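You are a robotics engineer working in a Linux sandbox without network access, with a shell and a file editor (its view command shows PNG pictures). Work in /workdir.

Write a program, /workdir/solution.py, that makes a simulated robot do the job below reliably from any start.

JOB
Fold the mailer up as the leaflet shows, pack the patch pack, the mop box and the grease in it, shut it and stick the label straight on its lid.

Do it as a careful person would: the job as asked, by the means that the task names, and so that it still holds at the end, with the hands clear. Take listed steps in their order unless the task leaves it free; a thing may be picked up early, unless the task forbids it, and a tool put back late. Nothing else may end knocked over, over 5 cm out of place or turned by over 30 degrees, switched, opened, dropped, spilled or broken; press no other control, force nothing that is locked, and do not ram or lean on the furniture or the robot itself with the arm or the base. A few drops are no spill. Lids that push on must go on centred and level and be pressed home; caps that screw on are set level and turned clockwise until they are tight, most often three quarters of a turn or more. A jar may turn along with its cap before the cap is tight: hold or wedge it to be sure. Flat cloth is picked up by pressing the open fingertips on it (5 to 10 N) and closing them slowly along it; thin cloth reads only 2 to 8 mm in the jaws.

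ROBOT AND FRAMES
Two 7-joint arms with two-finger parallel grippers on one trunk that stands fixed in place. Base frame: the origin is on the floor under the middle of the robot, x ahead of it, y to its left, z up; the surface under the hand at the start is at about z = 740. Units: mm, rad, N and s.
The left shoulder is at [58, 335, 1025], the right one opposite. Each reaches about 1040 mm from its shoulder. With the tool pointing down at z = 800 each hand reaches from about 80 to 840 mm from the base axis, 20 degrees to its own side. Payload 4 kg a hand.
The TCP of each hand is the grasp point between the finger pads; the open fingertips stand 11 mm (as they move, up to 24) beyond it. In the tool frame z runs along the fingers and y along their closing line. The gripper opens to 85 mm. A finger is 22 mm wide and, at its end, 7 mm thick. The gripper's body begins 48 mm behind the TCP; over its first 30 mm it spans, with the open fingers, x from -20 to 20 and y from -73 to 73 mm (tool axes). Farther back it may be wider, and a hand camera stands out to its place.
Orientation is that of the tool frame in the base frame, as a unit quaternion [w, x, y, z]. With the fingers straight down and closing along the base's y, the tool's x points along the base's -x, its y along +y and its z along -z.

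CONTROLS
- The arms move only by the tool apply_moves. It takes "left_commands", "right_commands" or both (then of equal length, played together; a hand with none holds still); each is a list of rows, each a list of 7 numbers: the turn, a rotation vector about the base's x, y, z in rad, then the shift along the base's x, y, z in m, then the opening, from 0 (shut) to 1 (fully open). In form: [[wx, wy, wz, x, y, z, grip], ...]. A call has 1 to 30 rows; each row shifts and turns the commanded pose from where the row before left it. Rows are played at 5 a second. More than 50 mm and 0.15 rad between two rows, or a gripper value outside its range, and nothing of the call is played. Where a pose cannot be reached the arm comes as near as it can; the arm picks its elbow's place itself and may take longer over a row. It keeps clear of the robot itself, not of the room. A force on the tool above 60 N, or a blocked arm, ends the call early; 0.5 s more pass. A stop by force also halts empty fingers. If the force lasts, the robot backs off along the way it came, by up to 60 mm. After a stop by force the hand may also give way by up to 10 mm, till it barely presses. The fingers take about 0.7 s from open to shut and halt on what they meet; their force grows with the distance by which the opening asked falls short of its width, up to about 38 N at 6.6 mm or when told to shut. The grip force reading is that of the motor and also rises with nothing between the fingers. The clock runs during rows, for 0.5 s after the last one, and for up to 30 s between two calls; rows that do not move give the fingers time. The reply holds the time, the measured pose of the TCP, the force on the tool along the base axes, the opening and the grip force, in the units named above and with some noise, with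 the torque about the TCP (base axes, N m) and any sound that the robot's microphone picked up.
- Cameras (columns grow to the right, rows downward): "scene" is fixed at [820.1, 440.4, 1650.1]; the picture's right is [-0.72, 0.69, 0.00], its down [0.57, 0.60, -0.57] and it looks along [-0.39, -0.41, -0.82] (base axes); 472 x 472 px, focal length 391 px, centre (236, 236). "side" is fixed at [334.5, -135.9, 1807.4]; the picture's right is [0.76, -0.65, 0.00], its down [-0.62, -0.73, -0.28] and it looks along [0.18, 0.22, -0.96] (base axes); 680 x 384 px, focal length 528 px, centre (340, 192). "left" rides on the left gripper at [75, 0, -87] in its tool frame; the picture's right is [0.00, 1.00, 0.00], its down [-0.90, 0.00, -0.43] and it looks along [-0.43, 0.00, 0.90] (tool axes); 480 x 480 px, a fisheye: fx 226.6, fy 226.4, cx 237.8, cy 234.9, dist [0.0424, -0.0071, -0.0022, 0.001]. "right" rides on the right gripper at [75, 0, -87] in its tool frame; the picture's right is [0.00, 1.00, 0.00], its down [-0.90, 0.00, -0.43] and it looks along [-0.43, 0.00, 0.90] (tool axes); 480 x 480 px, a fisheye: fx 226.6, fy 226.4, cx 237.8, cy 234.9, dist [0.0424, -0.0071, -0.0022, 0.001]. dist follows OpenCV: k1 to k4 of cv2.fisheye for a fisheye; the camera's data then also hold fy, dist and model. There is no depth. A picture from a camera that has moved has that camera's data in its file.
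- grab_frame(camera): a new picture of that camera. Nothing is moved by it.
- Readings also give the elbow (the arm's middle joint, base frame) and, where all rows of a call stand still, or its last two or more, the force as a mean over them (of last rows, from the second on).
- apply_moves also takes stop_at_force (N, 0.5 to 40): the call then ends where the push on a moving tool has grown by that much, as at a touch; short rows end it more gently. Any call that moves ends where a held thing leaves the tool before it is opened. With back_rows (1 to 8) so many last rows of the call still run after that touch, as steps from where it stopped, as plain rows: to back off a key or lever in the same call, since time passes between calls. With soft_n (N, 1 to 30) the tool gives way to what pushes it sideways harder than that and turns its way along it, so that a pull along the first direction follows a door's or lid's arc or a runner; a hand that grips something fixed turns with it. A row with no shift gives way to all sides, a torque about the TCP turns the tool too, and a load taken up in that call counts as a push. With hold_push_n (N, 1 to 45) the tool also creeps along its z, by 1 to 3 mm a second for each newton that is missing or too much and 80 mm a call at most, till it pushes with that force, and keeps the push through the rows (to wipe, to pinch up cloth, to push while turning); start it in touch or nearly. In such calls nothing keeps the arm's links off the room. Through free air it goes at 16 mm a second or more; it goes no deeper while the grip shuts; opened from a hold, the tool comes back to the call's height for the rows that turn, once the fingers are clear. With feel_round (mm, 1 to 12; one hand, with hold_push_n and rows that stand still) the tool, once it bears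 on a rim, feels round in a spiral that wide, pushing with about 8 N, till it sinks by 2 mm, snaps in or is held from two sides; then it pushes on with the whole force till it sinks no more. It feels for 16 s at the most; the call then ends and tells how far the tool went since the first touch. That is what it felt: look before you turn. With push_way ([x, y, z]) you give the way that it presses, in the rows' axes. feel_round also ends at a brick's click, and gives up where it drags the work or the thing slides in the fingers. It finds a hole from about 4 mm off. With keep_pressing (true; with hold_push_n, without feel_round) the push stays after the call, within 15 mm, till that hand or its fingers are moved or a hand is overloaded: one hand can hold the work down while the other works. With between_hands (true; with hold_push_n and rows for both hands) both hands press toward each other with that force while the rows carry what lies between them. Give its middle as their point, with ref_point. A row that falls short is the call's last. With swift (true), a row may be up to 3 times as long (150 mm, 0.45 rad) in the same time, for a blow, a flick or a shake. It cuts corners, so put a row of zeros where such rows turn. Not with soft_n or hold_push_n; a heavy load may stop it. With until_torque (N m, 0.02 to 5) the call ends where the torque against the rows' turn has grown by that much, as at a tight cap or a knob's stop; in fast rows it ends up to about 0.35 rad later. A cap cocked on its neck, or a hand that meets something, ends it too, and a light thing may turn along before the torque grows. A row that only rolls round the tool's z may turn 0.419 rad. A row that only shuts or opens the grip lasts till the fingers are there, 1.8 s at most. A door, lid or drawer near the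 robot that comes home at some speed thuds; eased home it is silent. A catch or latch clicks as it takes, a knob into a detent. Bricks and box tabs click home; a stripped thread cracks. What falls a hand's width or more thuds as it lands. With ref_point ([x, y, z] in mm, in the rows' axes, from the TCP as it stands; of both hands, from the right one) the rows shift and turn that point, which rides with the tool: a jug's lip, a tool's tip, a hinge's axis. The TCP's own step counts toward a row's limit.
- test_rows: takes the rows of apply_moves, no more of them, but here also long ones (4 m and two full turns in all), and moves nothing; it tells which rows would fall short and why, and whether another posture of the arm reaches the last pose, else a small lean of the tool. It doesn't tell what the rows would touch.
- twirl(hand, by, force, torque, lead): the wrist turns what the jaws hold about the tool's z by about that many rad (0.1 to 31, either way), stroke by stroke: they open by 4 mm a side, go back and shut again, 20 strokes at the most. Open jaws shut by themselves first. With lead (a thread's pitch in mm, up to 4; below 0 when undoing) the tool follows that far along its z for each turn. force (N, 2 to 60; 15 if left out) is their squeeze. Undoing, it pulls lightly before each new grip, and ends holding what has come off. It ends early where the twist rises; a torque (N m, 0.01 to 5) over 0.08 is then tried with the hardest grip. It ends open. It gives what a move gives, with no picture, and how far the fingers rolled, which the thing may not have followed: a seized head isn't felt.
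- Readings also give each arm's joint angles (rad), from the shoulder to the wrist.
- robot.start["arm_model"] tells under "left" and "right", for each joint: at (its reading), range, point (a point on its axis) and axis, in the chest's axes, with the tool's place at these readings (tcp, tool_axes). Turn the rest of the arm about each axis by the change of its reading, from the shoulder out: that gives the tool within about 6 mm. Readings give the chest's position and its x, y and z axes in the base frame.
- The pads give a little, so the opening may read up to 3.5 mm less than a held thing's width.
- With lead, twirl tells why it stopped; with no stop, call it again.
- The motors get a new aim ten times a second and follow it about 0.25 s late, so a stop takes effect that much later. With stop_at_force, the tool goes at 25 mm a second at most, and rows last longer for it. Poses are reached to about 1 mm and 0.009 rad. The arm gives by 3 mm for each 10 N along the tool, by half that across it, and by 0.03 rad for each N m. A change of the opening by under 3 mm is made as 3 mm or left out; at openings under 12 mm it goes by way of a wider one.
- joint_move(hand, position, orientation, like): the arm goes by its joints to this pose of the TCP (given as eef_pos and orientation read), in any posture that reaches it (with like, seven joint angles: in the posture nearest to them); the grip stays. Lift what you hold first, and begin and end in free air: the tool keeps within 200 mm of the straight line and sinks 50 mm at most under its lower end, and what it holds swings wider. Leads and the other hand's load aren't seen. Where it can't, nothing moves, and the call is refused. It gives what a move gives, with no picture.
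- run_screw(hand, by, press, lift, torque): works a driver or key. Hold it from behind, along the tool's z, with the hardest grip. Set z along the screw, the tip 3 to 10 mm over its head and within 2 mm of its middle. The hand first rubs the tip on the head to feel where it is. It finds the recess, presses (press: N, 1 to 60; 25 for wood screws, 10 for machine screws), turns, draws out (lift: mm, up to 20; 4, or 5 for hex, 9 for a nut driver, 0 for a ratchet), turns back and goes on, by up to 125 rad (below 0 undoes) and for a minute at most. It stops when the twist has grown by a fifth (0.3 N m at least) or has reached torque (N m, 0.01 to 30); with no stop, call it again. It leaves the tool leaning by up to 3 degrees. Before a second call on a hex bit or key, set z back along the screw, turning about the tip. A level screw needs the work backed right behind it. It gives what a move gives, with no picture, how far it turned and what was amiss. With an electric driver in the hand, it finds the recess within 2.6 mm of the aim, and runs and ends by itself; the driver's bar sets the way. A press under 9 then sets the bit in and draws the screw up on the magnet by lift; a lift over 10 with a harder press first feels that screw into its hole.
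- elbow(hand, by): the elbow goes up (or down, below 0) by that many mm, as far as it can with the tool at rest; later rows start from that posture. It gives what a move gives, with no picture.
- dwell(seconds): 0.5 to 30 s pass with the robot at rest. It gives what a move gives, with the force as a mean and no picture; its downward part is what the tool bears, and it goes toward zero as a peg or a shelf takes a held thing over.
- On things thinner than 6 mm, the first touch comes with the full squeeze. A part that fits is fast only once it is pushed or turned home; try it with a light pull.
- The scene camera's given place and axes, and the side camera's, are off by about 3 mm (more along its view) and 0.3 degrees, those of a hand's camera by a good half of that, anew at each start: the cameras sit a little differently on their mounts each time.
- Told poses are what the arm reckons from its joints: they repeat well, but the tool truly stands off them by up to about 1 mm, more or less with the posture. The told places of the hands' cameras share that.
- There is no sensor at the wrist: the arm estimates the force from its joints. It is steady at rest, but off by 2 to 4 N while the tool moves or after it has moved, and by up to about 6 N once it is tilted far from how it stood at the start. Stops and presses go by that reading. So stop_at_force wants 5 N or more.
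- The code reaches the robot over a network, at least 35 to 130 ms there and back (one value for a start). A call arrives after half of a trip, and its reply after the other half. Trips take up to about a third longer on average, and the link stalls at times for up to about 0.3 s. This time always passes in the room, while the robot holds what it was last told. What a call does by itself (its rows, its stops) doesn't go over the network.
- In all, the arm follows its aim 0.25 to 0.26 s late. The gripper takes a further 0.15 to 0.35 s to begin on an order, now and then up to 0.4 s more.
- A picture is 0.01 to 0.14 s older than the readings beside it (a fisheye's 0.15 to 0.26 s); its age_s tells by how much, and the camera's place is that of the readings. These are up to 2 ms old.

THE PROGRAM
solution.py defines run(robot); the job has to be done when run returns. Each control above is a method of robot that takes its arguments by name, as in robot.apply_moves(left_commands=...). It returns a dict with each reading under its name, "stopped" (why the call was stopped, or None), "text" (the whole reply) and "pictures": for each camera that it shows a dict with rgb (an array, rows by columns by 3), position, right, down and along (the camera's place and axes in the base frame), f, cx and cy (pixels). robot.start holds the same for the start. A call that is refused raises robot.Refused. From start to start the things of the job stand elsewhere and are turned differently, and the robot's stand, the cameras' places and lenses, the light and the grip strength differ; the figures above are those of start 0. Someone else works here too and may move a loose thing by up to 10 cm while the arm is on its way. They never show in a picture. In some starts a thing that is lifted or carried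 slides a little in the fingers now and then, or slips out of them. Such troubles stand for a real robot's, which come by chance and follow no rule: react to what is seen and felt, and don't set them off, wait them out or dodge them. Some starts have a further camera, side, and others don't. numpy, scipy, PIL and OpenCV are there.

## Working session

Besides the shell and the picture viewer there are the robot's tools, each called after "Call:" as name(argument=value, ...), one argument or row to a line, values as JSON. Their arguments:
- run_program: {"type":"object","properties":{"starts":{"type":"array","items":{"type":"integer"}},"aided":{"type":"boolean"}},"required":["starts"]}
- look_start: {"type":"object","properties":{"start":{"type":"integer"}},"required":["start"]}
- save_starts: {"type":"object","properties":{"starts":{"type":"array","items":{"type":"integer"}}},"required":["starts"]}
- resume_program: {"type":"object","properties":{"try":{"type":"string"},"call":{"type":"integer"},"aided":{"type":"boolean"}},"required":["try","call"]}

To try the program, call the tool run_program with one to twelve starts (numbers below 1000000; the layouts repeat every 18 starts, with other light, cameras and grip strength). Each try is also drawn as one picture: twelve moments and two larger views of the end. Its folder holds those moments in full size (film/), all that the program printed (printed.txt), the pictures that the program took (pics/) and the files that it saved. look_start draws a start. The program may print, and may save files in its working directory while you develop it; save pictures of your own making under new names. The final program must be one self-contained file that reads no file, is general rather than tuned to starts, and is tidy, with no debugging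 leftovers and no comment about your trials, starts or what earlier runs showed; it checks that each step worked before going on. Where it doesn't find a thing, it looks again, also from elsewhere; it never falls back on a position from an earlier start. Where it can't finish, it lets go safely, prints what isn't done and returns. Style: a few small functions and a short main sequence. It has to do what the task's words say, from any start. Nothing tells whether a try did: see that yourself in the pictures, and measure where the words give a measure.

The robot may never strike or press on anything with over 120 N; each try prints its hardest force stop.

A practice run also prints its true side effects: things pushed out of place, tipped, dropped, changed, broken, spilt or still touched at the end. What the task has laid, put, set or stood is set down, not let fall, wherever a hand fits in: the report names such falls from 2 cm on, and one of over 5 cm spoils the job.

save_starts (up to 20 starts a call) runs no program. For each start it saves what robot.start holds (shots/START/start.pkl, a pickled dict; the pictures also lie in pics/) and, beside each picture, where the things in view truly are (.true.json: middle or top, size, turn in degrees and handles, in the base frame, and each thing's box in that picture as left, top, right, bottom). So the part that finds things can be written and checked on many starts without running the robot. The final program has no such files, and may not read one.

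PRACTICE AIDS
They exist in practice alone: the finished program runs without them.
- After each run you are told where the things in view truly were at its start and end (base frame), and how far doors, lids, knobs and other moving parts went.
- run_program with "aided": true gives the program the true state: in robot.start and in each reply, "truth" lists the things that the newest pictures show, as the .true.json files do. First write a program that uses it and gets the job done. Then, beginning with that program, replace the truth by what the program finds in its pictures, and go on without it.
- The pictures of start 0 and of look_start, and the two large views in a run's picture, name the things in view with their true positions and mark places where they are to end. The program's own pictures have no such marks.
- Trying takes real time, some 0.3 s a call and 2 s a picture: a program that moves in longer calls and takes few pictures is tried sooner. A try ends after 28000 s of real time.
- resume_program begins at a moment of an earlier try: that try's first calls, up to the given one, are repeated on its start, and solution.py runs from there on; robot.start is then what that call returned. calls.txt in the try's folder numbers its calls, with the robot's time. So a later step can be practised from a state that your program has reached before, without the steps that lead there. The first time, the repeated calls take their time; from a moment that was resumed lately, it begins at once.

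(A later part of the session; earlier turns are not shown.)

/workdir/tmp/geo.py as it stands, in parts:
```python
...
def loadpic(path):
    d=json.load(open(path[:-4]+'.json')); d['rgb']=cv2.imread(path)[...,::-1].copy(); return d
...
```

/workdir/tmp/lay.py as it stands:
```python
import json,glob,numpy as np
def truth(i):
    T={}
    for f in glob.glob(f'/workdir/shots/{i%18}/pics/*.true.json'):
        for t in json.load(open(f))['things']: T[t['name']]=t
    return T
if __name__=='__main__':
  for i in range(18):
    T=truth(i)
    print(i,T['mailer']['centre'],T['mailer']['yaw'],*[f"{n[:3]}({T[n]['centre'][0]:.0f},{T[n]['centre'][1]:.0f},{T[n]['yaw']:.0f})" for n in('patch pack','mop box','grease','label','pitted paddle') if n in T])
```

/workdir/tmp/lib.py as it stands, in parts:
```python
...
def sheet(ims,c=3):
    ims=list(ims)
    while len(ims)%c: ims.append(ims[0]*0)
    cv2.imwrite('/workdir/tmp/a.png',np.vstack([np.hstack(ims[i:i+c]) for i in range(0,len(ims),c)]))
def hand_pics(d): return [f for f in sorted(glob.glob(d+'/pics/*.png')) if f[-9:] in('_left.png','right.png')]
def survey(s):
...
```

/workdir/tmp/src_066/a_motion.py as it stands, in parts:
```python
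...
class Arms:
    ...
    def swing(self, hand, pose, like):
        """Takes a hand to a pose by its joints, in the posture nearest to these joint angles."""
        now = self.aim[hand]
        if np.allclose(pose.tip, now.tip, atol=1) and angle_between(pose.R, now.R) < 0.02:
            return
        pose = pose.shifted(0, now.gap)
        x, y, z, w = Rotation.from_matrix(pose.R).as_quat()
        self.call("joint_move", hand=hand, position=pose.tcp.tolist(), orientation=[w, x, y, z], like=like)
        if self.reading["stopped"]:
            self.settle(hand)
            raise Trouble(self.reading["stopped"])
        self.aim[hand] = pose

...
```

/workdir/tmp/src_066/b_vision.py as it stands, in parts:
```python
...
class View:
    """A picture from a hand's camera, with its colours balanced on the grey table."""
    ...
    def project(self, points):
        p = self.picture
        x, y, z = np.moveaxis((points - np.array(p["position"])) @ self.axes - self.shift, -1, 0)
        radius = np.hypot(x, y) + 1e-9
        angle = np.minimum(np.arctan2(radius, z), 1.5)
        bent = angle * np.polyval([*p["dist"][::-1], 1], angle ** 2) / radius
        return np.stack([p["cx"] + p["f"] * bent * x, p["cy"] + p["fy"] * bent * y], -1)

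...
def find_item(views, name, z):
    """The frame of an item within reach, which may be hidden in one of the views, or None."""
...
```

Call:
run_program(
  starts=[78,79,81,82,83,91],
)

```text
start 78: the program ran to its end; ended at 997 s after 481 calls; force stops 0; side effects: none; picture: runs/072_start78/film.png
truly, at the start (base frame, mm): mailer middle [508.0, 17.0, 741.0], turned 73.0 degrees; patch pack middle [397.0, 326.0, 749.0], turned -86.0 degrees; mailer inside top [504.0, 19.0, 743.0], turned 73.0 degrees; mop box middle [546.0, 376.0, 748.0], turned 170.0 degrees; grease middle [370.0, -291.0, 750.0], turned -125.0 degrees; label middle [479.0, -291.0, 816.0], turned -91.0 degrees; label feeder middle [532.0, -292.0, 777.0], turned -91.0 degrees; mailer left inner wall middle [451.0, -166.0, 741.0], turned to 0.0 degrees (shut 90.0, open 0.0); mailer left front ear middle [552.0, -122.0, 741.0], turned to -0.0 degrees (shut 90.0, open 0.0); mailer left wall top middle [460.0, -135.0, 741.0], turned to 0.0 degrees (shut 90.0, open 0.0); mailer left outer wall middle [470.0, -104.0, 741.0], turned to -0.0 degrees (shut 90.0, open 0.0); mailer left back ear middle [392.0, -72.0, 741.0], turned to 0.0 degrees (shut 90.0, open 0.0); mailer front wall middle [589.0, -8.0, 741.0], turned to 0.0 degrees (shut 90.0, open 0.0); mailer right back ear middle [464.0, 157.0, 741.0], turned to 0.0 degrees (shut 90.0, open 0.0); mailer right inner wall middle [565.0, 200.0, 741.0], turned to 0.0 degrees (shut 90.0, open 0.0); mailer right wall top middle [556.0, 170.0, 741.0], turned to 0.0 degrees (shut 90.0, open 0.0)
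truly, at the end (base frame, mm): mailer middle [545.0, 53.0, 741.0], turned -90.0 degrees; patch pack middle [550.0, 104.0, 752.0], turned 176.0 degrees; mailer inside top [549.0, 53.0, 743.0], turned -90.0 degrees; mop box middle [547.0, -4.0, 751.0], turned 1.0 degrees; label middle [546.0, 32.0, 799.0], turned -91.0 degrees; mailer left wall top middle [545.0, 148.0, 800.0], turned to 89.8 degrees (shut 90.0, open 0.0); label feeder middle [532.0, -292.0, 777.0], turned -91.0 degrees; mailer left front ear middle [513.0, 148.0, 769.0], turned to 89.5 degrees (shut 90.0, open 0.0); mailer left lid wing middle [546.0, 139.0, 776.0], turned to 91.0 degrees (shut 90.0, open 0.0); mailer left outer wall middle [545.0, 151.0, 771.0], turned to 89.5 degrees (shut 90.0, open 0.0); mailer left inner wall middle [545.0, 144.0, 771.0], turned to 89.5 degrees (shut 90.0, open 0.0); mailer left back ear middle [576.0, 148.0, 769.0], turned to 89.5 degrees (shut 90.0, open 0.0); mailer lid middle [546.0, 53.0, 797.0], turned to 91.5 degrees (shut 90.0, open 0.0); mailer right wall top middle [545.0, -43.0, 799.0], turned to 92.5 degrees (shut 90.0, open 0.0); mailer front wall middle [488.0, 53.0, 770.0], turned to 89.4 degrees (shut 90.0, open 0.0); mailer tuck flap middle [491.0, 53.0, 769.0], turned to 88.0 degrees (shut 90.0, open 0.0)
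truly, parts that move: mailer left inner wall turns from 90 (shut) to 0 (open) degrees: 0 at the start, 0 to 120 on the way, 89.5 at the end; mailer left front ear turns from 90 (shut) to 0 (open) degrees: -0 at the start, -3.5 to 153.5 on the way, 89.5 at the end; mailer left wall top turns from 90 (shut) to 0 (open) degrees: 0 at the start, 0 to 92.1 on the way, 89.8 at the end; mailer left outer wall turns from 90 (shut) to 0 (open) degrees: -0 at the start, -0 to 90.5 on the way, 89.5 at the end; mailer left back ear turns from 90 (shut) to 0 (open) degrees: 0 at the start, -27.8 to 146.3 on the way, 89.5 at the end; mailer front wall turns from 90 (shut) to 0 (open) degrees: 0 at the start, 0 to 136.3 on the way, 89.4 at the end; mailer right back ear turns from 90 (shut) to 0 (open) degrees: 0 at the start, -27.8 to 146.4 on the way, 89.5 at the end; mailer right inner wall turns from 90 (shut) to 0 (open) degrees: 0 at the start, 0 to 107.2 on the way, 86.7 at the end
Interrupted: stopped in row 16 (right hand): the held thing left the tool; the commanded pose is now the measured one
The mailer is folded, packed, shut and labelled.

start 79: the program ran to its end; ended at 965 s after 469 calls; force stops 0; side effects: none; picture: runs/072_start79/film.png
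truly, at the start (base frame, mm): mailer middle [494.0, 89.0, 741.0], turned -95.0 degrees; patch pack middle [748.0, 287.0, 749.0], turned -80.0 degrees; mailer inside top [498.0, 89.0, 743.0], turned -95.0 degrees; mop box middle [573.0, 363.0, 748.0], turned -7.0 degrees; grease middle [495.0, -216.0, 750.0], turned -25.0 degrees; label middle [557.0, -344.0, 816.0], turned -99.0 degrees; mailer right inner wall middle [478.0, -102.0, 741.0], turned to 0.0 degrees (shut 90.0, open 0.0); mailer right wall top middle [481.0, -70.0, 741.0], turned to 0.0 degrees (shut 90.0, open 0.0); mailer right outer wall middle [484.0, -38.0, 741.0], turned to -0.0 degrees (shut 90.0, open 0.0); mailer right front ear middle [400.0, -24.0, 741.0], turned to -0.0 degrees (shut 90.0, open 0.0); mailer left front ear middle [420.0, 215.0, 741.0], turned to -0.0 degrees (shut 90.0, open 0.0); mailer right back ear middle [568.0, -37.0, 741.0], turned to 0.0 degrees (shut 90.0, open 0.0); mailer left outer wall middle [504.0, 216.0, 741.0], turned to -0.0 degrees (shut 90.0, open 0.0); mailer left wall top middle [507.0, 248.0, 741.0], turned to 0.0 degrees (shut 90.0, open 0.0); mailer front wall middle [409.0, 96.0, 741.0], turned to 0.0 degrees (shut 90.0, open 0.0); mailer left inner wall middle [509.0, 280.0, 741.0], turned to 0.0 degrees (shut 90.0, open 0.0)
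truly, at the end (base frame, mm): mailer middle [545.0, 53.0, 741.0], turned -90.0 degrees; patch pack middle [552.0, 105.0, 752.0], turned 176.0 degrees; mailer inside top [549.0, 53.0, 743.0], turned -90.0 degrees; mop box middle [552.0, -3.0, 751.0], turned -172.0 degrees; grease middle [547.0, 47.0, 753.0], turned -179.0 degrees; label middle [545.0, 34.0, 799.0], turned -91.0 degrees; mailer left wall top middle [545.0, 149.0, 799.0], turned to 91.7 degrees (shut 90.0, open 0.0); mailer left front ear middle [513.0, 149.0, 769.0], turned to 89.5 degrees (shut 90.0, open 0.0); mailer left lid wing middle [546.0, 140.0, 776.0], turned to 90.2 degrees (shut 90.0, open 0.0); mailer left outer wall middle [545.0, 152.0, 771.0], turned to 89.5 degrees (shut 90.0, open 0.0); mailer left inner wall middle [545.0, 145.0, 771.0], turned to 87.6 degrees (shut 90.0, open 0.0); mailer left back ear middle [576.0, 149.0, 769.0], turned to 89.5 degrees (shut 90.0, open 0.0); label feeder middle [610.0, -352.0, 777.0], turned -99.0 degrees; mailer lid middle [545.0, 53.0, 797.0], turned to 91.5 degrees (shut 90.0, open 0.0); mailer right wall top middle [545.0, -42.0, 799.0], turned to 93.7 degrees (shut 90.0, open 0.0); mailer front wall middle [488.0, 54.0, 770.0], turned to 89.4 degrees (shut 90.0, open 0.0)
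truly, parts that move: mailer right inner wall turns from 90 (shut) to 0 (open) degrees: 0 at the start, 0 to 98.7 on the way, 85.6 at the end; mailer right wall top turns from 90 (shut) to 0 (open) degrees: 0 at the start, -0.4 to 99.6 on the way, 93.7 at the end; mailer right outer wall turns from 90 (shut) to 0 (open) degrees: -0 at the start, -0 to 90.4 on the way, 89.5 at the end; mailer right front ear turns from 90 (shut) to 0 (open) degrees: -0 at the start, -1.9 to 152.4 on the way, 89.5 at the end; mailer left front ear turns from 90 (shut) to 0 (open) degrees: -0 at the start, -1.9 to 152.9 on the way, 89.5 at the end; mailer right back ear turns from 90 (shut) to 0 (open) degrees: 0 at the start, -26.7 to 146.3 on the way, 89.5 at the end; mailer left outer wall turns from 90 (shut) to 0 (open) degrees: -0 at the start, -0 to 90.5 on the way, 89.5 at the end; mailer left wall top turns from 90 (shut) to 0 (open) degrees: 0 at the start, 0 to 93.5 on the way, 91.7 at the end
The mailer is folded, packed, shut and labelled.

start 81: the program ran to its end; ended at 918 s after 448 calls; force stops 0; side effects: none; picture: runs/072_start81/film.png
truly, at the start (base frame, mm): mailer middle [416.0, -9.0, 741.0], turned -94.0 degrees; patch pack middle [390.0, 305.0, 749.0], turned -128.0 degrees; mailer inside top [420.0, -9.0, 743.0], turned -94.0 degrees; mop box middle [498.0, 259.0, 748.0], turned 5.0 degrees; grease middle [549.0, -260.0, 750.0], turned 65.0 degrees; label middle [421.0, -470.0, 816.0], turned -54.0 degrees; label feeder middle [464.0, -439.0, 777.0], turned -54.0 degrees; mailer right inner wall middle [404.0, -200.0, 741.0], turned to 0.0 degrees (shut 90.0, open 0.0); mailer right back ear middle [492.0, -134.0,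 741.0], turned to 0.0 degrees (shut 90.0, open 0.0); mailer right lid wing middle [579.0, -128.0, 741.0], turned to 0.0 degrees (shut 90.0, open 0.0); mailer left inner wall middle [428.0, 182.0, 741.0], turned to 0.0 degrees (shut 90.0, open 0.0); mailer right wall top middle [406.0, -168.0, 741.0], turned to 0.0 degrees (shut 90.0, open 0.0); mailer left wall top middle [426.0, 151.0, 741.0], turned to 0.0 degrees (shut 90.0, open 0.0); mailer left back ear middle [507.0, 105.0, 741.0], turned to 0.0 degrees (shut 90.0, open 0.0); mailer left outer wall middle [424.0, 118.0, 741.0], turned to -0.0 degrees (shut 90.0, open 0.0); mailer right outer wall middle [408.0, -136.0, 741.0], turned to -0.0 degrees (shut 90.0, open 0.0)
truly, at the end (base frame, mm): mailer middle [545.0, 1.0, 741.0], turned -90.0 degrees; patch pack middle [551.0, 52.0, 752.0], turned 177.0 degrees; mailer inside top [549.0, 1.0, 743.0], turned -90.0 degrees; mop box middle [546.0, -55.0, 751.0], turned -177.0 degrees; grease middle [549.0, -3.0, 753.0], turned -179.0 degrees; label middle [545.0, -17.0, 799.0], turned -90.0 degrees; mailer left wall top middle [545.0, 96.0, 799.0], turned to 91.1 degrees (shut 90.0, open 0.0); mailer right wall top middle [544.0, -94.0, 799.0], turned to 92.9 degrees (shut 90.0, open 0.0); mailer left front ear middle [513.0, 96.0, 769.0], turned to 89.5 degrees (shut 90.0, open 0.0); mailer left outer wall middle [545.0, 100.0, 771.0], turned to 89.5 degrees (shut 90.0, open 0.0); mailer right front ear middle [512.0, -94.0, 769.0], turned to 89.5 degrees (shut 90.0, open 0.0); mailer right outer wall middle [544.0, -97.0, 771.0], turned to 89.5 degrees (shut 90.0, open 0.0); mailer left lid wing middle [546.0, 88.0, 776.0], turned to 90.1 degrees (shut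 90.0, open 0.0); mailer right lid wing middle [545.0, -86.0, 776.0], turned to 90.4 degrees (shut 90.0, open 0.0); mailer left inner wall middle [545.0, 93.0, 771.0], turned to 88.1 degrees (shut 90.0, open 0.0); mailer right inner wall middle [544.0, -90.0, 771.0], turned to 86.4 degrees (shut 90.0, open 0.0)
truly, parts that move: mailer right inner wall turns from 90 (shut) to 0 (open) degrees: 0 at the start, 0 to 107.4 on the way, 86.4 at the end; mailer right back ear turns from 90 (shut) to 0 (open) degrees: 0 at the start, -27.2 to 145.5 on the way, 89.5 at the end; mailer right lid wing turns from 90 (shut) to 0 (open) degrees: 0 at the start, 0 to 158.7 on the way, 90.4 at the end; mailer left inner wall turns from 90 (shut) to 0 (open) degrees: 0 at the start, -0.1 to 110.7 on the way, 88.1 at the end; mailer right wall top turns from 90 (shut) to 0 (open) degrees: 0 at the start, -0.4 to 99.4 on the way, 92.9 at the end; mailer left wall top turns from 90 (shut) to 0 (open) degrees: 0 at the start, 0 to 93 on the way, 91.1 at the end; mailer left back ear turns from 90 (shut) to 0 (open) degrees: 0 at the start, -27.2 to 145.8 on the way, 89.5 at the end; mailer left outer wall turns from 90 (shut) to 0 (open) degrees: -0 at the start, -0 to 90.5 on the way, 89.5 at the end
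The mailer is folded, packed, shut and labelled.

start 82: the program ran to its end; ended at 1022 s after 468 calls; force stops 0; side effects: none; picture: runs/072_start82/film.png
truly, at the start (base frame, mm): mailer middle [463.0, -57.0, 741.0], turned -107.0 degrees; patch pack middle [542.0, 264.0, 749.0], turned -107.0 degrees; mailer inside top [467.0, -58.0, 743.0], turned -107.0 degrees; mop box middle [635.0, 199.0, 748.0], turned -121.0 degrees; grease middle [433.0, -342.0, 750.0], turned -15.0 degrees; label middle [543.0, -288.0, 816.0], turned -106.0 degrees; mailer right back ear middle [508.0, -196.0, 741.0], turned to 0.0 degrees (shut 90.0, open 0.0); label feeder middle [594.0, -303.0, 777.0], turned -106.0 degrees; mailer right outer wall middle [425.0, -179.0, 741.0], turned to -0.0 degrees (shut 90.0, open 0.0); mailer right wall top middle [416.0, -209.0, 741.0], turned to 0.0 degrees (shut 90.0, open 0.0); mailer right lid wing middle [594.0, -210.0, 741.0], turned to 0.0 degrees (shut 90.0, open 0.0); mailer right inner wall middle [407.0, -240.0, 741.0], turned to 0.0 degrees (shut 90.0, open 0.0); mailer left inner wall middle [520.0, 126.0, 741.0], turned to 0.0 degrees (shut 90.0, open 0.0); mailer left wall top middle [510.0, 96.0, 741.0], turned to 0.0 degrees (shut 90.0, open 0.0); mailer left outer wall middle [501.0, 65.0, 741.0], turned to -0.0 degrees (shut 90.0, open 0.0); mailer back wall middle [545.0, -82.0, 741.0], turned to -0.0 degrees (shut 90.0, open 0.0)
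truly, at the end (base frame, mm): mailer middle [544.0, 53.0, 741.0], turned -90.0 degrees; patch pack middle [554.0, 105.0, 752.0], turned -6.0 degrees; mailer inside top [548.0, 53.0, 743.0], turned -90.0 degrees; grease middle [547.0, 48.0, 753.0], turned -179.0 degrees; label middle [547.0, 32.0, 799.0], turned -91.0 degrees; mailer left wall top middle [544.0, 149.0, 799.0], turned to 91.9 degrees (shut 90.0, open 0.0); mailer left front ear middle [513.0, 149.0, 769.0], turned to 89.5 degrees (shut 90.0, open 0.0); mailer left lid wing middle [545.0, 140.0, 776.0], turned to 91.2 degrees (shut 90.0, open 0.0); mailer left outer wall middle [544.0, 152.0, 771.0], turned to 89.5 degrees (shut 90.0, open 0.0); label feeder middle [594.0, -303.0, 777.0], turned -106.0 degrees; mailer left inner wall middle [544.0, 145.0, 771.0], turned to 87.4 degrees (shut 90.0, open 0.0); mailer left back ear middle [576.0, 148.0, 769.0], turned to 89.5 degrees (shut 90.0, open 0.0); mailer lid middle [545.0, 53.0, 797.0], turned to 91.5 degrees (shut 90.0, open 0.0); mailer right wall top middle [543.0, -42.0, 799.0], turned to 92.3 degrees (shut 90.0, open 0.0); mailer front wall middle [487.0, 54.0, 770.0], turned to 89.4 degrees (shut 90.0, open 0.0); mailer tuck flap middle [490.0, 54.0, 769.0], turned to 88.0 degrees (shut 90.0, open 0.0)
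truly, parts that move: mailer right back ear turns from 90 (shut) to 0 (open) degrees: 0 at the start, -27.8 to 150 on the way, 89.5 at the end; mailer right outer wall turns from 90 (shut) to 0 (open) degrees: -0 at the start, -0 to 90.5 on the way, 89.5 at the end; mailer right wall top turns from 90 (shut) to 0 (open) degrees: 0 at the start, -0.4 to 99.5 on the way, 92.3 at the end; mailer right lid wing turns from 90 (shut) to 0 (open) degrees: 0 at the start, 0 to 158.7 on the way, 90.5 at the end; mailer right inner wall turns from 90 (shut) to 0 (open) degrees: 0 at the start, 0 to 107.6 on the way, 87 at the end; mailer left inner wall turns from 90 (shut) to 0 (open) degrees: 0 at the start, -0.1 to 109.7 on the way, 87.4 at the end; mailer left wall top turns from 90 (shut) to 0 (open) degrees: 0 at the start, 0 to 96.6 on the way, 91.9 at the end; mailer left outer wall turns from 90 (shut) to 0 (open) degrees: -0 at the start, -0 to 90.5 on the way, 89.5 at the end
The mailer is folded, packed, shut and labelled.

start 83: the program ran to its end; ended at 886 s after 425 calls; force stops 0; side effects: none; picture: runs/072_start83/film.png
truly, at the start (base frame, mm): mailer middle [521.0, 54.0, 741.0], turned -86.0 degrees; patch pack middle [576.0, 365.0, 749.0], turned -75.0 degrees; mailer inside top [525.0, 54.0, 743.0], turned -86.0 degrees; mop box middle [473.0, 408.0, 748.0], turned 77.0 degrees; grease middle [593.0, -319.0, 750.0], turned -99.0 degrees; label middle [659.0, -306.0, 816.0], turned -69.0 degrees; mailer left inner wall middle [509.0, 245.0, 741.0], turned to 0.0 degrees (shut 90.0, open 0.0); mailer left wall top middle [511.0, 214.0, 741.0], turned to 0.0 degrees (shut 90.0, open 0.0); mailer left outer wall middle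 [513.0, 181.0, 741.0], turned to -0.0 degrees (shut 90.0, open 0.0); mailer left back ear middle [597.0, 179.0, 741.0], turned to 0.0 degrees (shut 90.0, open 0.0); mailer left front ear middle [429.0, 168.0, 741.0], turned to -0.0 degrees (shut 90.0, open 0.0); mailer left lid wing middle [684.0, 173.0, 741.0], turned to 0.0 degrees (shut 90.0, open 0.0); mailer back wall middle [607.0, 60.0, 741.0], turned to -0.0 degrees (shut 90.0, open 0.0); pitted paddle middle [565.0, 525.0, 778.0], turned -90.0 degrees; mailer right front ear middle [445.0, -71.0, 741.0], turned to -0.0 degrees (shut 90.0, open 0.0); mailer right inner wall middle [533.0, -137.0, 741.0], turned to 0.0 degrees (shut 90.0, open 0.0)
truly, at the end (base frame, mm): mailer middle [544.0, 65.0, 741.0], turned -91.0 degrees; patch pack middle [550.0, 119.0, 752.0], turned 176.0 degrees; mailer inside top [548.0, 65.0, 743.0], turned -91.0 degrees; mop box middle [549.0, 11.0, 751.0], turned 7.0 degrees; grease middle [546.0, 62.0, 753.0], turned 2.0 degrees; label middle [547.0, 45.0, 799.0], turned -91.0 degrees; mailer left wall top middle [545.0, 160.0, 800.0], turned to 90.2 degrees (shut 90.0, open 0.0); mailer left front ear middle [513.0, 161.0, 769.0], turned to 89.5 degrees (shut 90.0, open 0.0); mailer left lid wing middle [545.0, 152.0, 776.0], turned to 90.5 degrees (shut 90.0, open 0.0); mailer left outer wall middle [545.0, 164.0, 771.0], turned to 89.5 degrees (shut 90.0, open 0.0); mailer left inner wall middle [545.0, 157.0, 771.0], turned to 89.1 degrees (shut 90.0, open 0.0); mailer left back ear middle [576.0, 160.0, 769.0], turned to 89.5 degrees (shut 90.0, open 0.0); mailer lid middle [544.0, 65.0, 797.0], turned to 91.5 degrees (shut 90.0, open 0.0); mailer front wall middle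 [487.0, 66.0, 770.0], turned to 89.3 degrees (shut 90.0, open 0.0); mailer tuck flap middle [490.0, 66.0, 769.0], turned to 88.0 degrees (shut 90.0, open 0.0); mailer right wall top middle [543.0, -30.0, 799.0], turned to 92.1 degrees (shut 90.0, open 0.0)
truly, parts that move: mailer left inner wall turns from 90 (shut) to 0 (open) degrees: 0 at the start, 0 to 110.3 on the way, 89.1 at the end; mailer left wall top turns from 90 (shut) to 0 (open) degrees: 0 at the start, 0 to 92.3 on the way, 90.2 at the end; mailer left outer wall turns from 90 (shut) to 0 (open) degrees: -0 at the start, -0 to 90.5 on the way, 89.5 at the end; mailer left back ear turns from 90 (shut) to 0 (open) degrees: 0 at the start, -24.4 to 149.5 on the way, 89.5 at the end; mailer left front ear turns from 90 (shut) to 0 (open) degrees: -0 at the start, -0.3 to 155.2 on the way, 89.5 at the end; mailer left lid wing turns from 90 (shut) to 0 (open) degrees: 0 at the start, -10.6 to 159.9 on the way, 90.5 at the end; mailer back wall turns from 90 (shut) to 0 (open) degrees: -0 at the start, -0 to 146.6 on the way, 90.9 at the end; mailer right front ear turns from 90 (shut) to 0 (open) degrees: -0 at the start, -0.3 to 152.2 on the way, 89.5 at the end
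The mailer is folded, packed, shut and labelled.

start 91: the program ran to its end; ended at 949 s after 466 calls; force stops 0; side effects: none; picture: runs/072_start91/film.png
truly, at the start (base frame, mm): mailer middle [436.0, -46.0, 741.0], turned -106.0 degrees; patch pack middle [397.0, 239.0, 749.0], turned -6.0 degrees; mailer inside top [440.0, -47.0, 743.0], turned -106.0 degrees; mop box middle [505.0, 311.0, 748.0], turned -136.0 degrees; grease middle [664.0, -246.0, 750.0], turned -162.0 degrees; label middle [569.0, -370.0, 816.0], turned -105.0 degrees; mailer right back ear middle [485.0, -184.0, 741.0], turned to 0.0 degrees (shut 90.0, open 0.0); mailer right lid wing middle [571.0, -196.0, 741.0], turned to 0.0 degrees (shut 90.0, open 0.0); mailer right wall top middle [393.0, -200.0, 741.0], turned to 0.0 degrees (shut 90.0, open 0.0); mailer right inner wall middle [384.0, -230.0, 741.0], turned to 0.0 degrees (shut 90.0, open 0.0); mailer right outer wall middle [402.0, -168.0, 741.0], turned to -0.0 degrees (shut 90.0, open 0.0); mailer left inner wall middle [489.0, 139.0, 741.0], turned to 0.0 degrees (shut 90.0, open 0.0); label feeder middle [620.0, -383.0, 777.0], turned -105.0 degrees; mailer left wall top middle [480.0, 108.0, 741.0], turned to 0.0 degrees (shut 90.0, open 0.0); mailer left front ear middle [388.0, 92.0, 741.0], turned to -0.0 degrees (shut 90.0, open 0.0); mailer left outer wall middle [471.0, 77.0, 741.0], turned to -0.0 degrees (shut 90.0, open 0.0)
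truly, at the end (base frame, mm): mailer middle [545.0, 1.0, 741.0], turned -91.0 degrees; patch pack middle [538.0, 53.0, 752.0], turned 177.0 degrees; mailer inside top [549.0, 1.0, 743.0], turned -91.0 degrees; mop box middle [552.0, -56.0, 751.0], turned -174.0 degrees; label middle [545.0, -19.0, 799.0], turned -89.0 degrees; mailer left wall top middle [546.0, 96.0, 800.0], turned to 89.1 degrees (shut 90.0, open 0.0); mailer right wall top middle [544.0, -94.0, 799.0], turned to 92.1 degrees (shut 90.0, open 0.0); mailer left front ear middle [514.0, 97.0, 769.0], turned to 89.5 degrees (shut 90.0, open 0.0); mailer left outer wall middle [546.0, 100.0, 771.0], turned to 89.5 degrees (shut 90.0, open 0.0); mailer right front ear middle [512.0, -94.0, 769.0], turned to 89.5 degrees (shut 90.0, open 0.0); mailer right outer wall middle [544.0, -97.0, 771.0], turned to 89.5 degrees (shut 90.0, open 0.0); mailer left lid wing middle [547.0, 88.0, 776.0], turned to 91.6 degrees (shut 90.0, open 0.0); mailer right lid wing middle [545.0, -85.0, 776.0], turned to 92.1 degrees (shut 90.0, open 0.0); mailer left inner wall middle [546.0, 93.0, 771.0], turned to 90.2 degrees (shut 90.0, open 0.0); mailer right inner wall middle [544.0, -90.0, 771.0], turned to 87.2 degrees (shut 90.0, open 0.0); mailer left back ear middle [577.0, 96.0, 769.0], turned to 89.5 degrees (shut 90.0, open 0.0)
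truly, parts that move: mailer right back ear turns from 90 (shut) to 0 (open) degrees: 0 at the start, -26.8 to 148.4 on the way, 89.5 at the end; mailer right lid wing turns from 90 (shut) to 0 (open) degrees: 0 at the start, 0 to 162.2 on the way, 92.1 at the end; mailer right wall top turns from 90 (shut) to 0 (open) degrees: 0 at the start, -0.4 to 98.9 on the way, 92.1 at the end; mailer right inner wall turns from 90 (shut) to 0 (open) degrees: 0 at the start, 0 to 109.2 on the way, 87.2 at the end; mailer right outer wall turns from 90 (shut) to 0 (open) degrees: -0 at the start, -0 to 90.4 on the way, 89.5 at the end; mailer left inner wall turns from 90 (shut) to 0 (open) degrees: 0 at the start, 0 to 110.1 on the way, 90.2 at the end; mailer left wall top turns from 90 (shut) to 0 (open) degrees: 0 at the start, 0 to 95.6 on the way, 89.1 at the end; mailer left front ear turns from 90 (shut) to 0 (open) degrees: -0 at the start, -1.1 to 156.3 on the way, 89.5 at the end
The mailer is folded, packed, shut and labelled.
```

```bash
cd /workdir && cat > tmp/v32.py <<'E'
from lib import *
import json,os
ims=[]
for d in sorted(glob.glob(f'/workdir/runs/{sys.argv[1]}_*')):
    fs=hand_pics(d); rights=[f for f in fs if f.endswith('right.png')]
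    pick=None
    for f in rights[::-1][3:]:
        v=View(loadpic(f),np.zeros(3))
        if v.picture['position'][2]<1050: continue
        ps=[find_item([v],n,740) for n in ('grease','patch pack')]
        if all(p is not None and abs(p.origin[1]-30)<110 for p in ps): pick=v,ps[0]; break
    v,p=pick; c=v.project(p.origin[None])[0].astype(int); x0,y0=np.clip(c-[80,70],0,[320,340])
    a=cv2.resize(np.ascontiguousarray(v.picture['rgb'][y0:y0+140,x0:x0+160,::-1]),(240,210),interpolation=cv2.INTER_CUBIC)
    b=cv2.resize(cv2.imread(rights[-1])[30:380,40:440],(240,210),interpolation=cv2.INTER_AREA)
    cv2.putText(a,d.split('start')[1],(4,18),0,.6,(0,255,255),2); ims.append(np.vstack([a,b]))
sheet(ims,6)
E
cd tmp && python3 v32.py 072
```

```text
(no output)
```

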